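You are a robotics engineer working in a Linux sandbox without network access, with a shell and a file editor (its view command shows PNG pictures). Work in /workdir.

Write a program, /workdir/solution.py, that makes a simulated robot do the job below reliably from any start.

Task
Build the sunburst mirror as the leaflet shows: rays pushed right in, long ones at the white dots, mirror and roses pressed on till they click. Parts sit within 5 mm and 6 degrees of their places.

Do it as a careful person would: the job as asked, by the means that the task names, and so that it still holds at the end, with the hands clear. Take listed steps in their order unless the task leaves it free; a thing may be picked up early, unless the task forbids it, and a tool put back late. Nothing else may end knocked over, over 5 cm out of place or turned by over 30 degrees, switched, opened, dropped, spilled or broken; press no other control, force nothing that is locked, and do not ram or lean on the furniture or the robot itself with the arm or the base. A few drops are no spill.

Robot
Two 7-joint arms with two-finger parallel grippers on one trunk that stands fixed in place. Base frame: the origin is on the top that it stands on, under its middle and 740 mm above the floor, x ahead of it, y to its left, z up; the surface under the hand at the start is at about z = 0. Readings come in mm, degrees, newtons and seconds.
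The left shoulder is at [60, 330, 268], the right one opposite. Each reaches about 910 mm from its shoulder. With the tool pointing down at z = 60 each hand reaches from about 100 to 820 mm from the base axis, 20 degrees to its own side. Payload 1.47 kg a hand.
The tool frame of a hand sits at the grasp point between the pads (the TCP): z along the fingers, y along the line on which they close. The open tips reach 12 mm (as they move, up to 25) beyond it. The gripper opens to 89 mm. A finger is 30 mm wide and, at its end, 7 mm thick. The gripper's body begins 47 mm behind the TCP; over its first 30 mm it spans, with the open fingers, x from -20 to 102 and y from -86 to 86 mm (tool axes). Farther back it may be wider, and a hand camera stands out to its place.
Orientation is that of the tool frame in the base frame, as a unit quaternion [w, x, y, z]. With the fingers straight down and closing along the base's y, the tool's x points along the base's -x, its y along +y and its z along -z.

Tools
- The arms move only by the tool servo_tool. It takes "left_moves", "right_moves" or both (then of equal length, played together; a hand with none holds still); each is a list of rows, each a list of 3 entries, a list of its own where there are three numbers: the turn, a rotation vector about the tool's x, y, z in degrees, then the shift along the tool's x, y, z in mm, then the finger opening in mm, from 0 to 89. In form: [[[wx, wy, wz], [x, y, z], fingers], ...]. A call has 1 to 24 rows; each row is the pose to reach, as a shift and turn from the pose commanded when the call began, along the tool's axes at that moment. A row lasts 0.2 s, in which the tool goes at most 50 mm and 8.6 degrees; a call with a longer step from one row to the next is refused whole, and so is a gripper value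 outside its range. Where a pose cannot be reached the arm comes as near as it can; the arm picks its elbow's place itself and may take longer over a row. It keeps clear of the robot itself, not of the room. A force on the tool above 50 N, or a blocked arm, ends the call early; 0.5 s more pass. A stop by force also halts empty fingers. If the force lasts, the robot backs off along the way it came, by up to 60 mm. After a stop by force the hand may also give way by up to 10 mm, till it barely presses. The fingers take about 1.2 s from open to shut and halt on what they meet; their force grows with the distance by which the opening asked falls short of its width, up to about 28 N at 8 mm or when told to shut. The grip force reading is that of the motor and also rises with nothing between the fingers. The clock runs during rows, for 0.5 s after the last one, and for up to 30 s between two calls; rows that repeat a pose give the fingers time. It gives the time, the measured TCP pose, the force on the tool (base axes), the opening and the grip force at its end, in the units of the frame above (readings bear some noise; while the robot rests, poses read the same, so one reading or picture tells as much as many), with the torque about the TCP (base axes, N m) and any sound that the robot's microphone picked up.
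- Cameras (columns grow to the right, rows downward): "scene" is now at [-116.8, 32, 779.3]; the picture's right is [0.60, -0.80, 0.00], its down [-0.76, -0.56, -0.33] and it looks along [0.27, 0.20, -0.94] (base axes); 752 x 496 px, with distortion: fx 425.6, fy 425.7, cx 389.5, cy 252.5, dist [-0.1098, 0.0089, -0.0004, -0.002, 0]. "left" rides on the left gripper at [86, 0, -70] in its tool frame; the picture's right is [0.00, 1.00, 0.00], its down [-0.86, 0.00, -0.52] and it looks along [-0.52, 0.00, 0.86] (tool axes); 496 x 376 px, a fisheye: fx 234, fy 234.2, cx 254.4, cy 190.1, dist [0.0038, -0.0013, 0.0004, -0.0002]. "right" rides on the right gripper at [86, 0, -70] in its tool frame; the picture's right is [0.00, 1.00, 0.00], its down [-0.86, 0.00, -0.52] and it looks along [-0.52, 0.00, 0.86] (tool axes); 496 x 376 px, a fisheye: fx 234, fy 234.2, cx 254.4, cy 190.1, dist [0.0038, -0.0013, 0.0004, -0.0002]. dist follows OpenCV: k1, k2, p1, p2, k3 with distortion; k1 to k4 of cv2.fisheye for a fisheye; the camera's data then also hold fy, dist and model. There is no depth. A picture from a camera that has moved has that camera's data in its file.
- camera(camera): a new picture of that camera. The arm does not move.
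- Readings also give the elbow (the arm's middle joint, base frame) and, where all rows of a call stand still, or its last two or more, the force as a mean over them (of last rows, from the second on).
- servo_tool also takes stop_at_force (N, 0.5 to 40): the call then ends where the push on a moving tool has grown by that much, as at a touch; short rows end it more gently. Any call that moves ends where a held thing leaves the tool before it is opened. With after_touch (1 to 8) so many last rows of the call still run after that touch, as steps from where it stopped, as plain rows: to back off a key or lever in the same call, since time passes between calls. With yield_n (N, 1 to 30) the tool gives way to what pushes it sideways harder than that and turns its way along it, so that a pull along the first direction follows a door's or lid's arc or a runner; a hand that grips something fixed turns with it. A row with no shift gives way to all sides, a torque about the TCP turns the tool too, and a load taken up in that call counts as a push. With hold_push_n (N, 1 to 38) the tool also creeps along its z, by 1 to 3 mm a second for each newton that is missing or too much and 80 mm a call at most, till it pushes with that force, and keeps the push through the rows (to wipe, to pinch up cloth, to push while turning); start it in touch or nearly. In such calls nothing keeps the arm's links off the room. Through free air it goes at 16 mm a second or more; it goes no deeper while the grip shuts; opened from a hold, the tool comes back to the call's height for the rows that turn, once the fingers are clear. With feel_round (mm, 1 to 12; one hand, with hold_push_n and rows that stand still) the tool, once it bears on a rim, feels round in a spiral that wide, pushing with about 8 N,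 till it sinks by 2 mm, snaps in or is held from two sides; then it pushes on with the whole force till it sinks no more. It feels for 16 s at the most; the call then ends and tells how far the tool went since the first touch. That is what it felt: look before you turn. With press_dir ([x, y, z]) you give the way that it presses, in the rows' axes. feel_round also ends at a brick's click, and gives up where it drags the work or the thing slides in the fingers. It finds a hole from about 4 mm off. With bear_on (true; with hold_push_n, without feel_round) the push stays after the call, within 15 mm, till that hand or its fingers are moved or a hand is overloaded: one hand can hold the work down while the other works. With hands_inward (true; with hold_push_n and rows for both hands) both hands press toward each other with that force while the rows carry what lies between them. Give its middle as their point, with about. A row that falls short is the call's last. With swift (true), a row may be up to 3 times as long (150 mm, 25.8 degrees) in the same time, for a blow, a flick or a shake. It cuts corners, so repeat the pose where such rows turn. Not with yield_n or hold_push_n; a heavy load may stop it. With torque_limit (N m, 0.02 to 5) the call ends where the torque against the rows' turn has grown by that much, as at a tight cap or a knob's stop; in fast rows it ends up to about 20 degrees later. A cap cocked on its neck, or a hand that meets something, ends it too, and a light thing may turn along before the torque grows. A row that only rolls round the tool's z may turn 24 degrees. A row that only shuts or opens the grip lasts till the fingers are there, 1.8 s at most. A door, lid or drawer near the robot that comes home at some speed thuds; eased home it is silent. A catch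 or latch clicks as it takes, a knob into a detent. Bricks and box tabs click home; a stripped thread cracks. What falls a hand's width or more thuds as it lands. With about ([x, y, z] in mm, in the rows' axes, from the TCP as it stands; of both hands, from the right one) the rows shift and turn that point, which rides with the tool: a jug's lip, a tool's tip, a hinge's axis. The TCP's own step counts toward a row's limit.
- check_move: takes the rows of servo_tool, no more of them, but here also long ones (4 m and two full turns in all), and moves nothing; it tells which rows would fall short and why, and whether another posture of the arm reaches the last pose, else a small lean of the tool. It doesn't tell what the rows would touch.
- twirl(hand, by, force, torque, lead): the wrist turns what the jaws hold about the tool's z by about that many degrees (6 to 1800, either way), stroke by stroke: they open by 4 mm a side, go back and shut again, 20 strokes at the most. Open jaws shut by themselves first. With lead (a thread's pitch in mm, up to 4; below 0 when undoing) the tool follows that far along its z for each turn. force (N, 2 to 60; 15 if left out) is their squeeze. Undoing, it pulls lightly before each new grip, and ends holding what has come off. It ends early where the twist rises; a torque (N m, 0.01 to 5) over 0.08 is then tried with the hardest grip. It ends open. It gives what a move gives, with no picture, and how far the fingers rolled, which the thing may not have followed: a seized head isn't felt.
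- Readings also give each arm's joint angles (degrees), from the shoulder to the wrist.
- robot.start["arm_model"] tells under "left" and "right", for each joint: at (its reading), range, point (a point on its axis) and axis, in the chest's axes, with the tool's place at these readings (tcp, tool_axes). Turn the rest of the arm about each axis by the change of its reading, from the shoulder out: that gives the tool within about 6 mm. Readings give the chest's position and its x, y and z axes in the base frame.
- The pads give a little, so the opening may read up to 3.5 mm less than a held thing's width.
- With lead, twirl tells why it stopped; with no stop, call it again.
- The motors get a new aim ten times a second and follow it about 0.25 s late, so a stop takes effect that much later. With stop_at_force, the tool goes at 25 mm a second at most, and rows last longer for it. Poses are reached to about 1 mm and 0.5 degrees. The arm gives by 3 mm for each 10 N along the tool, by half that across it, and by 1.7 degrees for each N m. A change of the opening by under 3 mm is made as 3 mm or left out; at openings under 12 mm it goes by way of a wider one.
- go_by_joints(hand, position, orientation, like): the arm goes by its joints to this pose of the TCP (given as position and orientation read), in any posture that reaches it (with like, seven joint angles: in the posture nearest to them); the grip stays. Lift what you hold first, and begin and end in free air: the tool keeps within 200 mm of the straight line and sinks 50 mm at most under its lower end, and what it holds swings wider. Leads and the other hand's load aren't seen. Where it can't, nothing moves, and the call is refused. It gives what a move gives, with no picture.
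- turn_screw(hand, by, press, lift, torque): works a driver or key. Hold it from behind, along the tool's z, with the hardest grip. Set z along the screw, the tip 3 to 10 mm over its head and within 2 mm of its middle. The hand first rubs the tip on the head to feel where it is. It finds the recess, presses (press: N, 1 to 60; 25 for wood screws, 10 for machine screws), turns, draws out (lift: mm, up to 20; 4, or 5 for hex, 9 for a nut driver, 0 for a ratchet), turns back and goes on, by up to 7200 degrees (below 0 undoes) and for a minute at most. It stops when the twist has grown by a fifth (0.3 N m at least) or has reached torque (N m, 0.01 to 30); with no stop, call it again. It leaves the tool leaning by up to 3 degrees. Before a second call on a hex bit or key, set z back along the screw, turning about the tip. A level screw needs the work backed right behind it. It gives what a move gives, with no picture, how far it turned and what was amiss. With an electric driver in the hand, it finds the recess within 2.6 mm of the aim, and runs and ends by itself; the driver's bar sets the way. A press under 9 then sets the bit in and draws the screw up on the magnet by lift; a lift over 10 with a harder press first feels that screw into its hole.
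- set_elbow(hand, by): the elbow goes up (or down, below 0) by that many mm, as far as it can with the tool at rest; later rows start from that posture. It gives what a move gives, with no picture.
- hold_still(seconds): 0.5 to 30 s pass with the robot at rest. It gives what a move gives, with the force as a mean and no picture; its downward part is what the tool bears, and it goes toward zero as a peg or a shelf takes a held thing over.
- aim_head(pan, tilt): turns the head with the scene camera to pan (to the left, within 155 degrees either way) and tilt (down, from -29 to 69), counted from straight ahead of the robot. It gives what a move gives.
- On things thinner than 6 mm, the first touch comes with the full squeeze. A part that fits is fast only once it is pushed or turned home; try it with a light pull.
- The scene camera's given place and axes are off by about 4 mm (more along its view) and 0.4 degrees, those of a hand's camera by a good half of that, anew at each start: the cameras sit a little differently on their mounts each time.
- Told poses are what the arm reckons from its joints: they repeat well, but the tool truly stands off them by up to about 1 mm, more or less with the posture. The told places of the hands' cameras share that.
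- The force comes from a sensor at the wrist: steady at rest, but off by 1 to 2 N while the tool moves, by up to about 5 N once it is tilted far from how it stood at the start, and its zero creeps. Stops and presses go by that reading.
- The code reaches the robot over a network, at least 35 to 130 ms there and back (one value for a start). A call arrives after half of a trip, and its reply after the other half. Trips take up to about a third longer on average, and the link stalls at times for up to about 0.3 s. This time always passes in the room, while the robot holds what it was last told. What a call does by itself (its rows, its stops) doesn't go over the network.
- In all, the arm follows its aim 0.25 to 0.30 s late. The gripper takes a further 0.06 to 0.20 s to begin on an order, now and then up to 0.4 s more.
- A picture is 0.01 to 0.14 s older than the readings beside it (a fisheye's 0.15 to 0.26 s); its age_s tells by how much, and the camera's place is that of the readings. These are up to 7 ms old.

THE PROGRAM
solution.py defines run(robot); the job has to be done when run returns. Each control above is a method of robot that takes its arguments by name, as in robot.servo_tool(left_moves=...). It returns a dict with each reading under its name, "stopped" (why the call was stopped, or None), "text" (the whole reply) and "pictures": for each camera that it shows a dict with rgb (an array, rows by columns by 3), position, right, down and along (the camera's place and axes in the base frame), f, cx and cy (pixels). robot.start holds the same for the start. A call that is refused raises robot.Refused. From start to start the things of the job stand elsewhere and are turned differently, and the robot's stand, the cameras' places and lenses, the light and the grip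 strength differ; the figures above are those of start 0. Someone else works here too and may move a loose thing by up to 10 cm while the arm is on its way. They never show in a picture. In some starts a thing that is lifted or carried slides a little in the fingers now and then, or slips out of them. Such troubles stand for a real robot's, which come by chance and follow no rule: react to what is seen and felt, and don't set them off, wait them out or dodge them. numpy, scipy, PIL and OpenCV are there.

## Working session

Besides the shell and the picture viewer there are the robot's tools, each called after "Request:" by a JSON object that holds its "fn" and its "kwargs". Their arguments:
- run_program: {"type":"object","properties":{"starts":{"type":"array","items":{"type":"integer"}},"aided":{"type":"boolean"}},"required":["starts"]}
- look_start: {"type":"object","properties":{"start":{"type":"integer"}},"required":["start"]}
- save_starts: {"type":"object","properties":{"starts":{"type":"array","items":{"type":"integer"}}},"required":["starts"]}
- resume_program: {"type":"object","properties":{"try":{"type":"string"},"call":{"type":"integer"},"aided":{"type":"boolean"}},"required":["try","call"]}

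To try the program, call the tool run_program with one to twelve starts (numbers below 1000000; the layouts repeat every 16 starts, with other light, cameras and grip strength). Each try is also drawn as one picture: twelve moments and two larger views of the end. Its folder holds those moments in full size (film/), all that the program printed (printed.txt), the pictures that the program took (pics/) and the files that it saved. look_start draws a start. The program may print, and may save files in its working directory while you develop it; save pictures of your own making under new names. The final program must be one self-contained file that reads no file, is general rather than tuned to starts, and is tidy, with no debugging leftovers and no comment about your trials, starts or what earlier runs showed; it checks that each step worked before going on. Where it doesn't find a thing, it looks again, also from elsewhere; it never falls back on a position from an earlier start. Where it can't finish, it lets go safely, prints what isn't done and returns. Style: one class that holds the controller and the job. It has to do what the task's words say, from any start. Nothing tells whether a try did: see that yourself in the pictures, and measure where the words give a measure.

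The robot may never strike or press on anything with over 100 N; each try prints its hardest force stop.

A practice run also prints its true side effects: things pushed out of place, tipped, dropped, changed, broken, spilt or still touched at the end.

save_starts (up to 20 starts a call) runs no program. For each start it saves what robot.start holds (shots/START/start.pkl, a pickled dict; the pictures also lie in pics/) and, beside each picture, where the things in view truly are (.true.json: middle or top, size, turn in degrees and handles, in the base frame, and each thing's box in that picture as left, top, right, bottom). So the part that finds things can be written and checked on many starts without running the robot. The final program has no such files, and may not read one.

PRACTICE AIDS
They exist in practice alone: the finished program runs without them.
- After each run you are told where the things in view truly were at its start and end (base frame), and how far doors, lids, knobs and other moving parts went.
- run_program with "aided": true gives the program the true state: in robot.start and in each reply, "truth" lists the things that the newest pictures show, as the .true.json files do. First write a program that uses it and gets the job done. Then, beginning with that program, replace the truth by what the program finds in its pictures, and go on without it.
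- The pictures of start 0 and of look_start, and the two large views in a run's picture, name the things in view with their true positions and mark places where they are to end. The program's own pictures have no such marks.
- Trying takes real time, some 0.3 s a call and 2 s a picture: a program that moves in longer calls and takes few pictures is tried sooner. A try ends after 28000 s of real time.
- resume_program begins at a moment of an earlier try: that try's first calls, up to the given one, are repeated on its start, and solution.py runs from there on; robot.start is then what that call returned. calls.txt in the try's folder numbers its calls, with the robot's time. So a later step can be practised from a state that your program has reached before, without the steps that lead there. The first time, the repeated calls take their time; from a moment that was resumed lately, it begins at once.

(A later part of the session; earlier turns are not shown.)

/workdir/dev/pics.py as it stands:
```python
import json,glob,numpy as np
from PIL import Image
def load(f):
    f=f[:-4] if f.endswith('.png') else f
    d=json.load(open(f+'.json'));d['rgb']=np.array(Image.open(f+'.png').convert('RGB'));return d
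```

```bash
cd /workdir && sed -n 290,550p src/20_vision.py
```

```text
    """The exact place of a roughly known hub, or None. Its yaw is that of the dot nearest to the yaw given."""
    angles, dots = find_dots(view, hub)
    while len(dots) >= 2:
        model = np.c_[np.ones(len(dots)), np.exp(1j * np.radians(angles))]
        centre, spoke = np.linalg.lstsq(model, dots @ (1, 1j, 0), rcond=None)[0]
        misfit = np.abs(model @ (centre, spoke) - dots @ (1, 1j, 0))
        if len(dots) == 2:
            misfit[:] = abs(centre - hub.at @ (1, 1j, 0)) / 4
        if misfit.max() < min(2 * np.median(misfit) + 0.4, 0.4 * len(dots), 2.0):
            yaw = yaw_near + wrap(np.angle(spoke, deg=True) - yaw_near, 60)
            return Record(kind="hub", at=np.array([centre.real, centre.imag, 0]), yaw=yaw, pixels=project(view, dots),
                          angles=angles + np.angle(spoke, deg=True) - yaw, misfit=misfit.max())
        angles, dots = angles[misfit < misfit.max()], dots[misfit < misfit.max()]
    return None


def measure_hub(view, scene, known):
    """The hub's exact place from its dots, where it was last known or wherever it shows; or None."""
    fits = [fit_dots(view, guess, known.yaw) for guess in (known, *spot_hub(view, scene))]
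    return max(filter(None, fits), key=lambda fit: len(fit.angles) - fit.misfit, default=None)


def measure_lean(view, known):
    """The full pose of a bare hub that has come to lie on something; None if it doesn't show so."""
    grid = level_grid(at_height(known.at, DOT_Z + 10), 110, 0.5)
    light, dark, yellow = (sample(view, image, grid) for image in (view.light, view.dark, view.yellow))
    bright = ring_mean(light, 0.5, 0, 2.5) - ring_mean(light, 0.5, 5.5, 7)
    bright *= (ring_mean(dark, 0.5, 6, 14) > 0.4) & (ring_mean(yellow, 0.5, 0, 2.5) < 0.2)
    spots = project(view, np.reshape(peaks(bright, grid, 0.4, 21, most=9), (-1, 3)))
    if len(spots) < 4:
        return None

    def lean(pose):
        return Rotation.from_rotvec((*pose[3:5], 0), degrees=True).as_matrix()

    def misses(pose):
        dots = DOT_RING * heading(pose[5] + np.arange(0, 360, 60)) + DOT_Z * UP
        offsets = project(view, pose[:3] + dots @ lean(pose).T)[:, None] - spots
        return offsets[np.arange(6), norm(offsets).argmin(1)].ravel()

    def refined(pose):
        for scale in (10, 3, 0.7):
            fit = least_squares(misses, pose, loss="cauchy", f_scale=scale)
            pose = fit.x
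        return fit

    best = min((refined([*known.at[:2], z, 0, 0, yaw]) for z in (0, 20) for yaw in range(0, 60, 10)),
               key=lambda fit: fit.cost)
    at, tilt = best.x[:3], norm(best.x[3:5])
    if (norm(best.fun.reshape(6, 2)) < 1.2).sum() < 4 or at[2] + tilt < 10 or not 3 < at[2] < 50:
        return None
    return Record(at=at, yaw=known.yaw + wrap(best.x[5] - known.yaw, 60), lean=lean(best.x))


def peg_angles(view, hub):
    """The angles on the hub of the three dots at which the roses' pegs stand."""
    pegs = hub.at + PEG_RING * heading(hub.yaw + np.arange(0, 360, 60)) + (PEG_TOP - 2) * UP
    wood = np.maximum(ramp(view.yellow, 0, 0.3), view.rose)
    seen = sample(view, wood, pegs[:, None, None] + level_grid(np.zeros(3), 2, 1.0)).mean((1, 2))
    return range(60 if np.median(seen[1::2]) > np.median(seen[::2]) else 0, 360, 120)


def remount(view, mount):
    """The view with its camera shifted (mm) and turned (degrees) along the camera's own axes."""
    return Record(**{**vars(view), "eye": view.eye + view.axes @ mount[:3],
                     "axes": view.axes @ Rotation.from_rotvec(mount[3:], degrees=True).as_matrix()})


def fit_mount(views, hubs):
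    """How a hand's camera truly sits: the shift and turn under which all its views of the hub agree."""
    def misfit(guess):
        errors = [guess[:3] / (2.5, 2.5, 5), guess[3:6] / 0.3, guess[9:] / 0.3]
        for view, hub, wobble in zip(views, hubs, guess[9:].reshape(-1, 3)):
            dots = at_height(guess[6:8], DOT_Z) + wobble + DOT_RING * heading(guess[8] + hub.angles)
            errors.append((project(remount(view, guess[:6]), dots) - hub.pixels).ravel() / 0.3)
        return np.concatenate(errors)

    start = np.concatenate([np.zeros(6), hubs[0].at[:2], [hubs[0].yaw], np.zeros(3 * len(views))])
    return least_squares(misfit, start, loss="soft_l1", f_scale=2.0).x[:6]


def falling_edge(stations, values, level):
    """Where the values first sink below the level, or None if they start there or never do."""
    first = np.argmax(values < level)
    if first == 0:
        return None
    return np.interp(level, values[[first, first - 1]], stations[[first, first - 1]])


def rod_end(view, start, way, reach):
    """How far from a point on a gold rod its gold ends in the given direction, or None."""
    stations = np.arange(0, reach, 0.25)
    across = np.cross(way, start - view.eye)
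    line = start + stations[:, None] * way
    tint = np.mean([sample(view, view.yellow, line + side * across / norm(across)) for side in (-1.5, 0, 1.5)], 0)
    rod = np.median(tint[:24])
    end = falling_edge(stations, tint, 0.6 * rod) if rod > 0.3 else None
    if end is None or end > reach - 4:
        return None
    beyond = np.median(tint[(stations > end + 1.5) & (stations < end + 4)])
    near = stations > end - 3
    return falling_edge(stations[near], tint[near], (rod + beyond) / 2) or end


def centre_on_rod(view, part, first):
    """The ray moved sideways onto the gold of its rod from that far along it on, or None."""
    stations, sides = np.arange(first, RAYS[part.kind].rod - 5, 2.0), np.arange(-11, 11.1, 0.5)
    for _ in range(2):
        across = heading(yaw_of(part.axis) + 90)
        tint = sample(view, view.yellow, part.at + stations[:, None, None] * part.axis + sides[:, None] * across)
        gold = ramp(tint / max(np.median(tint.max(1)), 0.45), 0.55, 0.8)
        middle = gold @ sides / (gold.sum(1) + 1e-6)
        stray = (gold * (np.abs(sides - middle[:, None]) > 6.5)).sum(1)
        clean = (gold.sum(1) > 5) & (stray < 0.12 * gold.sum(1))
        if clean.sum() < 0.3 * len(stations):
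            return None
        offset, slope = least_squares(lambda line: line[0] + line[1] * stations[clean] - middle[clean],
                                      [0, 0], loss="soft_l1", f_scale=0.3).x
        axis = part.axis + slope * across
        part = Record(kind=part.kind, at=part.at + offset * across, axis=axis / norm(axis))
    return part


def tip_shift(view, part):
    """How much farther along its axis the ray's tip is seen than it should be, or None."""
    end = rod_end(view, part.at + 20 * part.axis, -part.axis, 44)
    sight = part.at - view.eye
    end_face = ROD_RADIUS * abs(sight @ part.axis) / norm(np.cross(sight, part.axis))
    return None if end is None else 20 - end + end_face


def head_shift(view, part):
    """How much farther along its axis the ray's head is seen than it should be, or None."""
    ray = RAYS[part.kind]
    head = part.at + ray.head_at * part.axis
    if part.kind == "short":
        end = rod_end(view, part.at + (ray.rod - 20) * part.axis, part.axis, 54)
        lean = (view.eye - head) @ part.axis / norm(view.eye - head)
        lean = lean / np.sqrt(1 - lean ** 2)
        hidden = ray.head_radius * np.hypot(1, lean) if lean > 0.58 else 6.9 + ROD_RADIUS * lean
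        return None if end is None else ray.rod - 20 + end + hidden - ray.head_at
    grid = head + level_grid(np.zeros(3), (44, 12), 0.5) @ turn(2, yaw_of(part.axis)).T
    blush, light = sample(view, view.blush, grid), sample(view, view.light, grid)
    ground, peak = np.percentile(blush, [50, 96])
    bud = ramp((blush - ground) / max(peak - ground, 0.3), 0.55, 0.75) * ramp(light + blush, -0.25, -0.05)
    return (np.tensordot(bud, grid, 2) / bud.sum() - head) @ part.axis if bud.sum() / 4 > 150 else None


def measure_ray(view, seen, heights):
    """A loose ray's exact place, or None. Its seeming length tells which pair of heights its tip and head are at."""
    ray, lies = RAYS[seen.kind], []
    for pair in heights:
        tip, head = (along_sight(view, end, z) for end, z in zip((seen.at, seen.at + ray.head_at * seen.axis), pair))
        lie = centre_on_rod(view, Record(kind=seen.kind, at=tip, axis=(head - tip) / norm(head - tip)), 10)
        at_tip, at_head = (tip_shift(view, lie), head_shift(view, lie)) if lie else (None, None)
        if at_tip is not None:
            lies.append(Record(kind=lie.kind, at=lie.at + at_tip * lie.axis, axis=lie.axis,
                               misfit=9.0 if at_head is None else at_head - at_tip))
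    return min(lies, key=lambda lie: abs(lie.misfit), default=None)


def measure_mirror(view, near):
    """The exact place of a level mirror near this point, from its ring of gold beads; or None."""
    ways = heading(np.arange(0, 360, 4))
    for half, step in ((14, 1.0), (1.5, 0.25)):
        grid = level_grid(near, half, step).reshape(-1, 3)
        beads, glass = (sample(view, view.gold, grid[:, None] + BEAD_Z * UP + radius * ways).mean(1)
                        for radius in (BEAD_RING, BEAD_RING - 3))
        near = grid[(beads - glass).argmax()]
    return near if (beads - glass).max() > 0.3 else None


def blob_centre(view, image, near, radius):
    """The middle of the patch that an image shows round a point, at that point's height, and the patch's area."""
    for _ in range(4):
        grid = level_grid(near, radius, 0.5)
        weight = sample(view, image, grid) * (norm(grid - near) < radius) + 1e-9
        near = np.tensordot(weight, grid, 2) / weight.sum()
    return near, weight.sum() / 4


def match_rose(view, centre, axis):
    """How badly two balls, for the petals and the socket of a rose with this axis, match the colours round a centre."""
    grid = level_grid(centre, 36, 1.5).reshape(-1, 3)
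    sights = (grid - view.eye) / norm(grid - view.eye)[:, None]
    balls = centre - view.eye + np.outer([0, -19], axis)
    for _ in range(2):
        chords = np.array([[15.0], [9.0]]) ** 2 - norm(np.cross(balls[:, None], sights)) ** 2
        depths = np.where(chords > 0, balls @ sights.T - np.sqrt(np.abs(chords)), np.inf)
        shown = (chords > 0) & (depths == depths.min(0))
        balls = balls + centre - grid[shown.any(0)].mean(0)
    misfit = np.abs(shown - np.stack([sample(view, view.petal, grid), sample(view, view.green, grid)])).sum(1) @ (1, 2)
    at = along_sight(view, view.eye + balls[0], FALLEN_Z) - ROUND["rose"].waist * UP
    return Record(at=at, axis=axis, misfit=misfit)


def measure_rose(view, near):
    """The exact place and the axis of a rose, upright or fallen, near this point; or None."""
    centre, area = blob_centre(view, view.petal + view.green, at_height(near, 16), 30)
    if area < 450:
        return None
    if blob_centre(view, view.green, centre, 30)[1] > 50:
        fits = [match_rose(view, centre, turn(2, yaw) @ turn(1, tilt) @ UP)
                for tilt in (66, 105, 125, 145, 165) for yaw in range(0, 360, 10)]
        fallen = min(fits, key=lambda fit: fit.misfit)
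        if fallen.misfit < 0.7 * match_rose(view, centre, UP).misfit:
            return fallen
    return Record(at=at_height(blob_centre(view, view.rose, at_height(near, PETALS_Z), 23)[0], 0), axis=UP)


def measure_socket(view, near):
    """The exact place of a held rose, from the edge of its green socket that faces the camera; or None."""
    stations, way = np.arange(18, -4, -0.25), heading(yaw_of(view.eye - near))
    green = sample(view, view.green, near + stations[:, None] * way)
    edge = falling_edge(stations, 1 - green, 0.5) if green.sum() > 8 else None
    return None if edge is None else near + (edge - SOCKET_RADIUS) * way


def find_racks(table, rays):
    """For each kind of ray that lies side by side, the rails of its rack as slabs."""
    rails = {}
    for kind, shape in RAYS.items():
        own = [ray for ray in rays if ray.kind == kind]
        rows = [[other for other in own if other.axis @ ray.axis > 0.99 and abs((other.at - ray.at) @ ray.axis) < 22
                 and norm(other.at - ray.at) < 5.5 * RACK_PITCH] for ray in own]
        row = max(rows, key=len, default=[])
        if len(row) < 3:
            continue
        axis = heading(yaw_of(np.mean([ray.axis for ray in row], 0)))
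        across = np.cross(UP, axis)
        places = np.array([ray.at @ across for ray in row])
        gaps = 5 - round(np.ptp(places) / RACK_PITCH)
        start = axis * np.median([ray.at @ axis for ray in row]) + across * (places.min() + places.max()) / 2
        lines = start + np.multiply.outer(shape.rails, axis)[:, None] + np.linspace(-114, 114, 40)[:, None] * across
        lines = min((lines + (gap - gaps / 2) * RACK_PITCH * across for gap in range(max(gaps, 0) + 1)),
                    key=lambda moved: bare_at(table, moved).mean())
        rails[kind] = [(line[0, :2], line[-1, :2], 7.0, RACK_Z) for line in lines]
        rails[kind] += [(*lines[:, end, :2], 7.0, 6.0) for end in (0, -1)]
    return rails


def in_clear_view(view, point):
    """Whether a hand's camera sees the point steeply from above, well clear of the fingers."""
    right, down, along = (point - view.eye) @ view.axes / norm(point - view.eye)
    return -0.9 < down / along < 0.12 and abs(right) < 0.6 and (view.eye - point)[2] > 0.82 * norm(view.eye - point)


def measure_fit(view, seat):
    """How far the ray at this seat stands out and its middle aside; zeros for a mirror or rose; None for no part."""
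    if seat.kind == "rose":
        petals = ramp(sample(view, view.blush, level_grid(seat.at + 20 * UP, 9, 1.0)), 0.17, 0.23)
        return (0, 0) if petals.mean() > 0.4 else None
    if seat.kind == "mirror":
        return (0, 0) if sample(view, view.gold, seat.at + 9 * UP + 26.5 * heading(np.arange(360))).mean() > 0.25 else None
    ray = RAYS[seat.kind]
    lying = Record(kind=seat.kind, at=seat.at, axis=seat.axis + (ray.head_radius - HOLE_Z) / ray.head_at * UP)
    lying = centre_on_rod(view, lying, HOLE_DEPTH + 10)
    gap = head_shift(view, lying) if lying and norm(lying.at - seat.at) < 5 else None
    if gap is None or not -6 < gap + ray.glare < LANE - 1:
        return None
    return gap + ray.glare, (middle_of(lying) - middle_of(seat)) @ np.cross(UP, seat.axis)
```

```bash
cd /workdir && cat /tmp/p7.py; cat dev/build.sh; cat dev/hook*.py | head -150; sed -n 1,80p dev/st.py
```

```text
import sys;sys.path.insert(0,'/workdir/dev')
from st import *
import sol,inspect
src=inspect.getsource(sol.measure_lean).replace("    if (norm(best.fun","    return best.x,np.sort(norm(best.fun.reshape(6,2))),len(spots)\n    if (norm(best.fun");exec(src,vars(sol))
np.set_printoptions(precision=1)
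flat=[]
for d in sorted(glob.glob('/workdir/runs/02[237]_*')):
    try: R=Run(d.split('/')[-1])
    except Exception: continue
    fitted=False
    for n,l in R.L:
        fitted|=l.startswith('FIT')
        m=re.match(r'take hub \w+ \[(.*?)\]',l)
        if m and not fitted:
            k=min((k for k in R.F if k>n),default=None)
            if not k: continue
            H=R.true(k,'hub',vec(m[1]))
            if not H or norm((H['centre']-vec(m[1]))[:2])>40: continue
            t=time.time();r=sol.measure_lean(R.view(k),Record(at=vec(m[1]),yaw=0))
            if r is None: print(d[-11:],k,'none');continue
            x=r[0];c=x[:3]+Rotation.from_rotvec((*x[3:5],0),degrees=True).apply(16.5*UP)
            if H['tilt']>0 or r[1][3]>1.2 or x[2]+norm(x[3:5])>5: print(d[-11:],k,H['tilt'],round(norm(x[3:5]),1),c-H['centre'],r[1],r[2],round(time.time()-t,1))
            else: flat.append((x[2],norm(x[3:5]),r[1][3],r[1][4]))
print(len(flat),np.percentile(flat,[0,50,100],axis=0))
#!/bin/bash
# build.sh [dev-hook] [options]
cd /workdir; cat src/*.py > dev/sol.py
if [ -n "$1" ]; then cat dev/sol.py dev/$1.py | sed "s/^OPT = dict()  # OPTIONS/OPT = dict($2)/" > solution.py; else cp dev/sol.py solution.py; fi


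# ======== dev hook
import pickle, traceback, time, os, sys
np.set_printoptions(precision=1, suppress=True, linewidth=220)
KN = {'hub': 'hub', 'long': 'long rosebud', 'short': 'short pearl', 'mirror': 'mirror', 'rose': 'paper rose'}
OPT = dict()  # OPTIONS
T0 = time.time()
class Proxy:
    def __init__(s, r): s.r = r; s.start = r.start; s.Refused = r.Refused; s.n = OPT.get('call', 0); s.truth = r.start.get('truth'); s.f = open('log.txt', 'w'); s.b = None; s.last = None; s.all = []
    def log(s, *a): print(f"{s.n:4d} {s.b.state['t']:6.1f}", *a, file=s.f, flush=True)
    def near(s, kind, at):
        c = [t for t in s.truth or [] if KN[kind] in t['name'] and 'rack' not in t['name']]
        t = min(c, key=lambda t: norm(np.array(t['centre']) - at), default=None)
        return t if t and norm((np.array(t['centre']) - at)[:2]) < 30 else None
    def __getattr__(s, name):
        def f(**k):
            s.n += 1; b = s.b
            if time.time() - T0 > OPT.get('cap', 2100): raise TimeoutError('cap')
            try: o = getattr(s.r, name)(**k)
            except s.Refused as e: s.log('REFUSED', name, e, k.get('like'), b.joints(k.get('hand', 'left'))); raise
            if o.get('truth'): s.truth = o['truth']
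            s.all.append((s.n, name, {a: v for a, v in o.items() if a not in ('pictures', 'text')}))
            ex = [l for l in o['text'].splitlines() if l.startswith('heard') or 'reach' in l or 'would' in l]
            if o['stopped'] or ex: s.log('!!', name, str(o['stopped'])[:110], [l[:200] for l in ex])
            if name == 'go_by_joints' and np.abs(np.array(o[k['hand'] + '_joint angles']) - k['like']).max() > 10: s.log('!! posture', np.array(k['like']), o[k['hand'] + '_joint angles'])
            if b.held and name != 'camera' and s.truth:
                h = b.held; p = np.array(o[h.hand + '_position']); R = Rotation.from_quat(np.roll(o[h.hand + '_orientation'], -1)).as_matrix()
                m = h.at + (middle_of(h.part) - h.part.at + UP * {'hub': 16.5, 'mirror': 5.5, 'rose': 14.7}.get(h.part.kind, 0)) @ h.axes
                t = s.near(h.part.kind, p + R @ m)
                if t:
                    d = (t['centre'] - p) @ R - m
                    if s.last is None or s.last[0] is not h or norm(d - s.last[1]) > 1.8: s.last = (h, d); s.log('   inhand', h.part.kind, d, 'tilt', t['tilt'], 'w', o[h.hand + '_grip_width'], o[h.hand + '_grip_force'])
            return o
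        return f
class Dev(SunburstBuilder):
    def log(b, *a): b.robot.log(*a)
    def err(b, part):
        t = b.robot.near(part.kind, middle_of(part))
        return '' if not t else f"err {(middle_of(part) - t['centre'])[:2]} {wrap((yaw_of(part.axis) if part.kind in RAYS else part.yaw) - t['yaw'], 120):.1f} z{t['centre'][2]} tilt{t['tilt']}"
    def see_hub(b, v):
        m = super().see_hub(v); h = measure_hub(v, b.scene, b.hub)
        b.log('  hub', b.hub.at[:2], round(b.hub.yaw, 2), f'moved {m:.1f} n{len(h.angles)} mf{h.misfit:.2f}', b.err(b.hub)); return m
    def see_part(b, v, p):
        m = super().see_part(v, p)
        if p.kind != 'hub': b.log('  part', p.kind, middle_of(p), f"moved {m:.1f} mf{getattr(p, 'misfit', 0):.1f}", b.err(p))
        return m
    def calibrate(b, h): super().calibrate(h); b.log('calib', h, h in b.mounts and np.round(b.mounts[h], 2).tolist())
    def explore(b):
        b.log('explore'); super().explore(); s = b.scene
        b.log('scene', s.table.centre, s.table.half, s.leaflet.foot, round(s.leaflet.yaw), s.tall, list(s.racks), ''.join(p.kind[0] for p in b.loose))
        pickle.dump((s.table, s.leaflet, s.tall, [b.hub] + b.loose), open(f'world{b.robot.n}.pkl', 'wb')); b.world = b.robot.n
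    def move_rack(b, m): b.log('MOVERACK', m.kind, m.turned, m.plan.hand, m.plan.path[:2], round(m.plan.cost)); super().move_rack(m)
    def measure_racks(b):
        c = lambda: {k: (np.mean([x[:2] for x in r[:2]], (0, 1)), round(float(yaw_of(r[0][1] - r[0][0])) - 90, 1)) for k, r in b.scene.racks.items()}
        a = c(); super().measure_racks(); b.log('racks', a, '->', c(), [(t['centre'], t['yaw']) for t in b.robot.truth or [] if t['name'].endswith('rack')])
    def set_hub(b, g): b.log('SETHUB', g.at[:2], g.yaw); super().set_hub(g)
    def grasp(b, p, plan): b.log(' take', p.kind, plan.hand, middle_of(p), [getattr(plan.style, a) for a in ('spin', 'pitch', 'roll', 'slide')], round(plan.cost)); return super().grasp(p, plan)
    def lay(b, l, plan): b.log(' lay', l.kind, plan.hand, middle_of(l), round(plan.cost)); return super().lay(l, plan)
    def feel(b, h, s):
        f = super().feel(h, s); b.log('      feel', b.position(h), b.position(h) - s, np.round(f @ b.axes(h), 2).tolist()); return f
    def set_fingers(b, h, g):
        super().set_fingers(h, g)
        if 0 < g < 11 or g == 28: b.log('      grip', round(g, 2), b.width(h), b.state[h + '_grip_force'])
    def touch_down(b, *a): r = super().touch_down(*a); b.log('  touch', round(r, 2)); return r
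    def sits_well(b, v): a = b.held.at.copy(); r = super().sits_well(v); b.log('  sits', b.held.part.kind, b.held.style.spin, r, a, b.held.at - a); return r
    def judge(b, p, v):
        r = super().judge(p, v); f = r[0] and measure_fit(v, b.seated(p)); p.aside = f[1] if f else 0
        if r[:2] != (p.filled, p.home) and not r[1]: b.log('   judge', p.kind, p.angle, r, f)
        return r
    def square_up(b, h, s): w = b.width(h); super().square_up(h, s); w > FLATS and b.log('  SQUARE', w, b.width(h))
    def let_go(b, h): b.log('      feel-end', np.round(b.force(h) @ b.axes(h), 2).tolist()); super().let_go(h)
    def fit(b, p): b.log('FIT', p.kind, p.angle); return super().fit(p)
    def push_in(b, p): b.log('PUSH', p.kind, p.angle, round(p.gap, 1)); return super().push_in(p)
    def press_home(b, p): b.log('PRESS', p.kind, p.angle); return super().press_home(p)
    def choose_site(b): s = super().choose_site(); s and b.log('site', s.at, s.yaw, round(s.cost), round(s.spare), [(x.place.angle, x.hub.at[:2] - s.at[:2], x.hub.yaw - s.yaw, round(x.spare)) for x in s.steps if x.hub is not s]); return s
    def inspect(b, places):
        super().inspect(places); o = []; H = b.robot.near('hub', b.hub.at)
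        for p in b.places:
            t = b.robot.near(p.kind, middle_of(b.seated(p)))
            if p.filled or any(p is q for q in places): o.append(f"{p.kind[0]}{p.angle}:{f'{p.gap:.1f}' + (f'/{p.aside:.0f}' if abs(p.aside) > 1.5 else '') if p.filled else 'EMPTY'}" + (f"({norm((np.array(t['centre']) - H['centre'])[:2]) - norm((middle_of(b.seated(p)) - b.hub.at)[:2]):.1f},{t['centre'][2]:.0f})" if t and H else ''))
        b.log('  inspect', *o)
    def work(b):
        pickle.dump({k: v for k, v in vars(b).items() if k not in ('robot', 'state', 'scene')} | dict(racks=b.scene.racks), open(f'state{b.robot.n}.pkl', 'wb'))
        if b.site and sum(p.home for p in b.places) >= OPT.get('upto', 99): return False
        try: return super().work()
        except (RuntimeError, b.robot.Refused) as e:
            b.log('TROUBLE', e); OPT['troubles'] = OPT.get('troubles', 99) - 1
            if OPT['troubles'] < 0: return False
            raise
def run(robot):
    p = Proxy(robot); b = p.b = Dev(p); t = time.time()
    if 'call' in OPT:
        d = pickle.load(open(f"/workdir/runs/{OPT['run']}/state{OPT['call']}.pkl", 'rb')); w = pickle.load(open(f"/workdir/runs/{OPT['run']}/world{d['world']}.pkl", 'rb'))
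        b.scene = Record(table=w[0], leaflet=w[1], tall=w[2], racks=d.pop('racks')); vars(b).update(d); b.snap_to_racks(); pickle.dump(w, open(f'world{b.world}.pkl', 'wb'))
        b.explore = lambda: vars(b).pop('explore')
    try: b.build()
    except Exception: traceback.print_exc(limit=-3, file=sys.stdout)
    pickle.dump(p.all, open('replies.pkl', 'wb'))
    print('calls', p.n, 'real', round(time.time() - t), 'cpu', round(time.process_time()))
"""load(run, call) -> builder in the state of that moment, with a mock robot."""
import sys,glob,re;sys.path.insert(0,'/workdir/dev')
from mock import *
def load(run,call):
    calls=sorted(int(re.findall(r'state(\d+)',f)[0]) for f in glob.glob(f'/workdir/runs/{run}/state*.pkl'));call=max(c for c in calls if c<=call)
    d=pickle.load(open(f'/workdir/runs/{run}/state{call}.pkl','rb'));w=pickle.load(open(f"/workdir/runs/{run}/world{d['world']}.pkl",'rb'))
    r=Rob();b=M(r);r.b=b;b.cnt=collections.Counter();b.log=[];b.s=run
    b.scene=Record(table=w[0],leaflet=w[1],tall=w[2],racks=d.pop('racks'));vars(b).update(d);[vars(p).setdefault("axis",UP) for p in b.loose];b.snap_to_racks()
    b.R={n:o for n,name,o in pickle.load(open(f'/workdir/runs/{run}/replies.pkl','rb'))}
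    o=b.R[max(n for n in b.R if n<=call and 'left_joint angles' in b.R[n])]
    for h in HANDS: r.q[h]=np.array(o[h+'_joint angles'],float)
    b.state=r.rep();b.first=b.slabs();return b
def world(s):
    r=Rob();b=M(r);r.b=b;b.s=s;b.explore();b.cnt=collections.Counter();b.log=[];return b
def why(b,part,hands=HANDS,top=6):
    out=[];slabs=b.slabs(without=part)
    for h in hands:
        for st in grasp_styles(part):
            pose=grasp_pose(part,st)
            if pose is None: continue
            p,a=pose;op=KIT[part.kind].opening;g=finger_gap(slabs,p,a,op);q=inverse_kinematics(h,p,a)
            if not len(q): continue
            c=b.clearances(h,q,arm_balls(h,max(op,44)));i=c.min(1).argmax()
            out.append((min(c[i].min(),g),h,(st.spin,st.pitch,st.roll,st.slide),round(g,1),c[i],q[i]))
    for o in sorted(out,key=lambda o:-o[0])[:top]: print(*o[1:])
import pics
class Run:
    def __init__(s,run):
        s.d=f'/workdir/runs/{run}';a=pickle.load(open(s.d+'/replies.pkl','rb'));s.R={n:o for n,_,o in a}
        fs=sorted((f for f in glob.glob(s.d+'/pics/*.png') if '/000_' not in f),key=lambda f:int(f.split('/')[-1].split('_')[0]))
        s.F=dict(zip([n for n,k,_ in a if k=='camera'],fs));s.L=[(int(l[:4]),l[12:].strip()) for l in open(s.d+'/log.txt',errors='ignore') if l[:4].strip().isdigit()]
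        s.mounts=pickle.load(open(max(glob.glob(s.d+'/state*.pkl'),key=lambda f:int(re.findall(r'state(\d+)',f)[0])),'rb'))['mounts']
    def view(s,n):
        f=s.F[n];return remount(read_picture(pics.load(f)),s.mounts.get(f.split('_')[-1][:-4],np.zeros(6)))
    def hand(s,n): return s.F[n].split('_')[-1][:-4]
    def pose(s,n):
        h=s.hand(n);o=s.R[max(k for k in s.R if k<n and h+'_position' in s.R[k])];return np.array(o[h+'_position']),Rotation.from_quat(np.roll(o[h+'_orientation'],-1)).as_matrix()
    def true(s,n,name,near): return min((t for t in s.R[n]['truth'] if name in t['name']),key=lambda t:norm(np.array(t['centre'])-near),default=None)
def vec(t): return np.array(t.strip('[]').replace(',',' ').split(),float)
def tile(ims,n):
    ims=ims+[np.zeros_like(ims[0])]*(-len(ims)%n);return np.vstack([np.hstack(ims[i:i+n]) for i in range(0,len(ims),n)])
```

```bash
cd /workdir && grep -n "" runs/027_start31/log.txt | tail -60 | cut -c1-220; echo ------; grep -n "" runs/027_start21/log.txt | tail -50 | cut -c1-220
```

```text
27: 138  253.4 SETHUB [ 300. -776.] 49.0
28: 138  253.4  take hub right [ 299.3 -356.9    0. ] [0, 0, 0, 0] 39
29: 141  279.8   hub [ 297.8 -358.8] 55.53 moved 3.0 n6 mf0.41 err [-0.2  0.2] 59.5 z16.0 tilt0
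30: 146  286.7 !! servo_tool stopped in row 5 (right hand): the held thing left the tool; the commanded pose is now the measured one []
31: 146  286.7    inhand hub [ 0.5  1.  74.6] tilt 0 w 0.0 21.7
32: 146  288.4 TROUBLE a part (hub) slipped out of the fingers
33: 146  288.4 explore
34: 174  320.8 scene [ 274. -294.    0.] [358. 702.] [ 384. -376.    0.] 0 [(array([ 490.6, -881.8,    0. ]), 37.0)] ['long', 'short'] llllllssssssmrrr
35: 174  320.8 SETHUB [ 300. -776.] 49.0
36: 174  320.8  take hub right [ 300.8 -357.2    0. ] [330, 0, 0, 0] 39
37: 177  346.2   hub [ 298.4 -359.2] 55.76 moved 3.4 n6 mf0.14 err [-0.6 -0.2] 59.8 z16.0 tilt0
38: 182  353.5    inhand hub [ 0.4 -0.2  0. ] tilt 0 w 9.9 26.0
39: 182  355.3  lay hub right [ 300. -776.    0.] 6
40: 183  355.3 !! go_by_joints stopped (right hand): the held thing left the tool; the commanded pose is now the measured one ['heard: thud']
41: 183  355.3 !! posture [-28.4 -13.7 -20.6 141.9  -6.3  54.4  23.4] [-11.6, -25.3, -28.9, 146.1, -16.0, 60.0, 20.5]
42: 183  355.3    inhand hub [  7.6  -7.3 111.3] tilt 19 w 0.0 21.3
43: 183  357.6 TROUBLE a part (hub) slipped out of the fingers
44: 183  357.6 explore
45: 237  433.1 scene [ 274. -294.    0.] [358. 702.] [ 384. -376.    0.] 0 [(array([ 490.6, -881.8,    0. ]), 37.0)] ['long', 'short'] llllllssssssmrrr
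46: 237  433.1 SETHUB [ 300. -776.] 49.0
47: 237  433.1  take hub right [ 296. -561.    0.] [270, 0, 0, 0] 19
48: 240  454.7   hub [ 300.5 -553.3] 29.55 moved 14.0 n2 mf0.00 err [-1.5  4.7] -5.4 z37.0 tilt19
49: 240  454.7  take hub right [ 300.5 -553.3    0. ] [270, 0, 0, 0] 19
50: 242  456.9   hub [ 298.3 -551.7] 32.25 moved 5.9 n2 mf0.00 err [-3.7  6.3] -2.8 z37.0 tilt19
51: 244  458.8 !! servo_tool stopped in row 3 (right hand): the force on the tool changed by as much as was asked; the commanded pose now l []
52: 244  460.1 TROUBLE the fingers met something on their way down
53: 244  460.1       feel-end [-0.77, 0.47, -2.4]
54: 246  462.7 explore
55: 300  538.4 scene [ 274. -294.    0.] [358. 702.] [ 384. -376.    0.] 0 [(array([ 490.6, -881.8,    0. ]), 37.0)] ['long', 'short'] llllllssssssmrrr
56: 300  538.4 SETHUB [ 300. -776.] 49.0
57: 300  538.4  take hub right [ 302. -559.    0.] [300, 0, 0, 0] 23
58: 303  561.7   hub [ 298.4 -555.6] 25.9 moved 9.7 n3 mf1.17 err [-7.6  2.4] -6.1 z37.0 tilt19
59: 303  561.7  take hub right [ 298.4 -555.6    0. ] [300, 0, 0, 0] 20
60: 305  563.7   hub [ 299.2 -555.4] 26.03 moved 1.0 n3 mf0.89 err [-6.8  2.6] -6.0 z37.0 tilt19
61: 307  565.6 !! servo_tool stopped in row 3 (right hand): the force on the tool changed by as much as was asked; the commanded pose now l []
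62: 307  567.0 TROUBLE the fingers met something on their way down
63: 307  567.0       feel-end [-0.86, -0.02, -1.7]
64: 309  569.6 explore
65: 335  597.2 scene [ 274. -294.    0.] [358. 702.] [ 384. -376.    0.] 0 [(array([ 490.6, -881.8,    0. ]), 37.0)] ['long', 'short'] llllllssssssmrrr
66: 335  597.2 SETHUB [ 300. -776.] 49.0
67: 335  597.2  take hub right [ 310. -552.    0.] [240, 0, 0, 0] 31
68: 338  619.5   hub [ 309.9 -551. ] 30.37 moved 6.1 n3 mf0.97 err [1.9 7. ] 0.4 z36.0 tilt18
69: 340  621.4 !! servo_tool stopped in row 4 (right hand): the force on the tool changed by as much as was asked; the commanded pose now l []
70: 340  622.8 TROUBLE the fingers met something on their way down
71: 340  622.8       feel-end [0.1, 0.72, -2.9]
72: 342  625.4 explore
73: 396  698.1 scene [ 274. -294.    0.] [358. 702.] [ 384. -376.    0.] 0 [(array([ 490.6, -881.8,    0. ]), 37.0)] ['long', 'short'] llllllssssssmrrr
74: 396  698.1 SETHUB [ 300. -776.] 49.0
75: 396  698.1  take hub right [ 312. -548.    0.] [0, 0, 0, 0] 33
76: 399  721.6 TROUBLE the hub is not where it was
77: 399  721.6 explore
78: 421  743.5 scene [ 274. -294.    0.] [358. 702.] [ 384. -376.    0.] 0 [(array([ 490.6, -881.8,    0. ]), 37.0)] ['long', 'short'] llllllssssssmrrr
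79: 421  743.5 SETHUB [ 300. -776.] 49.0
80: 421  743.5  take hub right [ 312.  -552.5    0. ] [210, 0, 0, 0] 33
81: 424  762.3 TROUBLE the hub is not where it was
82: 424  762.3 explore
83: 476  834.8 scene [ 274. -294.    0.] [358. 702.] [ 384. -376.    0.] 0 [(array([ 490.6, -881.8,    0. ]), 37.0)] ['long', 'short'] llllllssssssmrrr
84: 476  834.8 SETHUB [ 300. -776.] 49.0
85: 476  834.8  take hub right [ 309.2 -555.     0. ] [30, 0, 0, 0] 31
86: 479  853.4 TROUBLE the hub is not where it was
------
374: 729 1305.4  take rose right [  12.9 -819.2   -6. ] [np.float64(-142.19065663437084), 42, 0, 0] 23
375: 732 1312.2   part rose [  11.5 -818.1   -6. ] moved 1.7 mf144.2 err [-3.5 -1.1] 6.2 z15.0 tilt63
376: 736 1318.2       grip 28 32.4 11.3
377: 737 1318.2    inhand rose [ 7.1  0.2 -2.1] tilt 62 w 32.4 10.9
378: 737 1319.9  lay rose right [   4. -820.    0.] 6
379: 738 1319.9    inhand rose [ 1.7  0.6 -3.4] tilt 39 w 32.4 11.0
380: 742 1329.0       feel-end [0.35, 0.09, 0.28]
381: 744 1331.7  take rose right [   4. -820.    0.] [0, 0, 0, 0] 18
382: 747 1336.3   part rose [   5.6 -821.8    0. ] moved 2.4 mf144.2 err [ 1.6 -0.8] 11.6 z15.0 tilt0
383: 751 1342.7       grip 28 31.6 7.2
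384: 752 1342.7    inhand rose [-1.   0.1  0.6] tilt 1 w 31.6 7.5
385: 756 1352.1   hub [ 210.5 -684.3] 16.66 moved 2.4 n5 mf0.14 err [ 1.5 -0.3] -0.3 z16.0 tilt0
386: 756 1352.1   sits rose 0 True [-0.7 -0.  26.5] [-1.8  0.   0. ]
387: 758 1356.8       feel [ 173.  -649.2   60.9] [-0.1  0.6  0.3] [-0.01, -0.34, 0.21]
388: 759 1356.8    inhand rose [ 0.7 -0.7 -0.1] tilt 1 w 32.0 9.2
389: 759 1358.2       feel [ 173.2 -649.3   58.7] [0.1 0.5 0.1] [0.05, -0.47, 0.21]
390: 760 1359.5       feel [ 173.3 -649.3   56.7] [0.2 0.5 0.1] [0.04, -0.36, 0.1]
391: 761 1360.9       feel [ 173.1 -649.4   54.8] [-0.   0.4  0.2] [0.41, -0.85, 0.04]
392: 762 1362.3       feel [ 173.1 -649.4   53.3] [-0.   0.4  0.7] [0.35, -0.5, 0.08]
393: 763 1363.8       feel [ 172.9 -649.3   51. ] [-0.2  0.5  0.4] [0.34, -1.0, 0.0]
394: 764 1365.2       feel [ 172.8 -649.7   50.1] [-0.3  0.1  1.5] [0.75, -0.24, -2.83]
395: 765 1365.2 !! servo_tool None ['heard: snap']
396: 765 1366.6       feel [ 172.5 -649.6   48.6] [-0.5  0.   2. ] [2.03, -0.34, -5.22]
397: 766 1367.9       feel [ 172.5 -649.7   48.6] [-0.1  0.5  0.3] [0.47, -0.53, -0.18]
398: 766 1367.9       feel-end [0.47, -0.53, -0.18]
399: 771 1374.2   hub [ 210.2 -684.3] 16.55 moved 0.4 n4 mf0.09 err [1.2 0.7] -0.4 z16.0 tilt0
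400: 771 1374.2   inspect l0:0.1(0.8,11) l60:2.9(1.9,11) l120:-0.1(1.4,11) l180:0.6(-0.5,11) l240:1.0/-2(0.4,11) l300:0.4(-0.0,11) s30:1.7(2.8,10) s90:0.5(0.1,11) s150:1.6(1.2,10) s210:0.8(-0.1,11) s270:0.3(-0.2,10) s330
401: 771 1374.2 FIT rose 240
402: 771 1374.2  take rose right [ 290.3 -436.     0. ] [150, 0, 0, 0] 34
403: 774 1379.1   part rose [ 291.8 -435.1    0. ] moved 1.7 mf0.0 
404: 778 1385.5       grip 28 31.2 8.2
405: 781 1390.6   hub [ 210.1 -684.3] 16.53 moved 0.1 n4 mf0.08 err [1.1 0.7] -0.5 z16.0 tilt0
406: 781 1390.6   sits rose 150 True [ 0.2 -0.  27.5] [0.8 0.  0. ]
407: 783 1395.3       feel [ 198.4 -730.2   62.6] [-0.1 -0.7  0.7] [0.42, 0.37, 0.04]
408: 784 1396.6       feel [ 198.8 -730.    60.3] [ 0.3 -0.5  0.4] [0.29, 0.37, 0.21]
409: 785 1398.0       feel [ 198.5 -730.    58.2] [-0.  -0.5  0.3] [0.26, 0.32, 0.27]
410: 786 1399.4       feel [ 198.5 -730.3   56.2] [-0.  -0.8  0.3] [0.75, 0.31, 0.0]
411: 787 1400.8       feel [ 198.6 -730.3   54.1] [ 0.1 -0.8  0.2] [0.91, 0.31, 0.08]
412: 788 1402.2       feel [ 198.7 -730.3   52.1] [ 0.2 -0.8  0.2] [0.72, 0.39, 0.15]
413: 789 1403.6       feel [ 198.6 -729.9   51.2] [ 0.1 -0.4  1.3] [0.28, 0.49, -2.46]
414: 790 1403.6 !! servo_tool None ['heard: snap']
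415: 790 1405.0       feel [ 198.3 -730.3   50.1] [-0.2 -0.8  2.2] [-0.21, 1.13, -4.59]
416: 791 1406.3       feel [ 198.3 -730.2   50.1] [-0.1 -0.6  0.7] [0.55, 0.88, -0.3]
417: 791 1406.3       feel-end [0.55, 0.88, -0.3]
418: 798 1416.3   hub [ 210.8 -683.9] 16.61 moved 0.8 n3 mf0.02 err [1.8 0.1] -0.4 z16.0 tilt0
419: 798 1416.3   inspect l0:0.1(0.5,11) l60:2.9(1.1,11) l120:-0.1(1.4,11) l180:1.7(-0.2,11) l240:1.0/-2(1.4,11) l300:1.5(0.7,11) s30:1.7(2.0,10) s90:0.5(0.1,11) s150:1.7(1.0,10) s210:0.8(-0.8,11) s270:0.3(1.1,10) s330:-
420: 800 1420.0   hub [ 211.2 -684. ] 16.68 moved 0.5 n3 mf0.34 err [2.2 0. ] -0.3 z16.0 tilt0
421: 802 1425.7   hub [ 211.1 -684.8] 16.59 moved 0.9 n4 mf0.45 err [ 2.1 -0.8] -0.4 z16.0 tilt0
422: 804 1429.4   hub [ 211.1 -683.4] 16.74 moved 1.5 n4 mf0.41 err [2.1 0.6] -0.3 z16.0 tilt0
423: 804 1429.4   inspect l0:-0.7(0.5,11) l60:1.3(1.1,11) l120:1.2(1.4,11) l180:1.5(-0.2,11) l240:1.0/-2(1.4,11) l300:0.2(0.7,11) s30:1.5(2.0,10) s90:0.9(0.1,11) s150:2.5(1.0,10) s210:1.1(-0.8,11) s270:1.0(1.1,10) s330:0
```

```bash
cd /workdir && sed -n 345,374p runs/027_start21/log.txt | cut -c1-200
```

```text
 658 1191.0    inhand rose [-2.8  0.3  0.1] tilt 0 w 32.0 10.2
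 659 1192.6 !! go_by_joints stopped (right hand): the held thing left the tool; the commanded pose is now the measured one []
 659 1192.6 !! posture [ 55.2 -15.9 -24.6 147.6   6.2  68.1 -10.7] [53.4, -12.3, -13.6, 148.3, 11.4, 52.0, 10.0]
 659 1194.9 TROUBLE a part (rose) slipped out of the fingers
 659 1194.9 explore
 689 1239.5   hub [ 210.4 -683.7] 16.61 moved 4.2 n5 mf0.29 err [1.4 0.3] -0.4 z16.0 tilt0
 691 1245.2   hub [ 209.9 -683.6] 16.46 moved 0.6 n5 mf0.16 err [0.9 0.4] -0.5 z16.0 tilt0
 693 1248.9   hub [ 210.  -683.8] 16.58 moved 0.3 n5 mf0.38 err [1.  0.2] -0.4 z16.0 tilt0
 693 1248.9   inspect l0:0.1(0.5,11) l60:1.0(1.9,11) l120:-0.1(1.4,11) l180:0.3(0.5,11) l240:1.0/-2(0.7,11) l300:0.4(-0.7,11) s30:2.1(2.1,10) s90:0.5(0.4,11) s150:1.6(1.0,10) s210:0.8(-0.1,11) s270:0.
 693 1248.9 scene [ 272.3 -196.     0. ] [357.8 704.3] [ 360.  -306.3    0. ] 0 [(array([ 481.5, -782.8,    0. ]), 37.0)] ['long', 'short'] rr
 693 1248.9 FIT rose 120
 693 1248.9  take rose right [302.3 -42.    0. ] [30, 0, 0, 0] 21
 698 1259.4   part rose [304.8 -37.6   0. ] moved 5.1 mf0.0 err [8.8 4.4] 1.0 z15.0 tilt63
 702 1265.8       grip 28 32.0 10.4
 703 1265.8    inhand rose [-9.8  0.6 -1.4] tilt 63 w 32.0 10.1
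 709 1275.9   hub [ 210.8 -682.3] 16.35 moved 2.0 n5 mf0.13 err [1.8 1.7] -0.7 z16.0 tilt0
 709 1275.9   sits rose 30 True [ 0.2 -0.  27.5] [0. 0. 0.]
 711 1280.7       feel [ 175.5 -649.2   61.9] [ 0.2  0.3 -0. ] [0.03, -0.51, -0.05]
 712 1282.1       feel [ 175.3 -649.3   60.3] [0.  0.2 0.4] [0.01, -0.49, 0.08]
 713 1283.5       feel [ 175.7 -649.5   58.6] [0.4 0.  0.7] [1.36, 0.16, -2.68]
 714 1284.9       feel [ 175.4 -648.8   57.6] [0.3 0.4 1.7] [2.88, 0.32, -5.55]
 715 1286.2       feel [ 175.6 -648.5   56.2] [0.9 0.1 2.3] [2.69, 0.06, -6.36]
 716 1286.2    inhand rose [-9.7  0.2 -3.4] tilt 72 w 31.6 9.9
 716 1287.6       feel [ 175.9 -648.6   56.4] [0.5 0.2 0.2] [0.05, -0.41, -0.45]
 717 1289.0  lay rose right [   4. -820.    0.] 6
 724 1299.9       feel-end [0.34, -0.13, 0.3]
 726 1302.8 FIT rose 120
 726 1302.8  take rose right [   4. -820.    0.] [0, 0, 0, 0] 14
 729 1305.4   part rose [  12.9 -819.2   -6. ] moved 20.7 mf122.6 err [-2.1 -2.2] 6.2 z15.0 tilt63
 729 1305.4  take rose right [  12.9 -819.2   -6. ] [np.float64(-142.19065663437084), 42, 0, 0] 23
```

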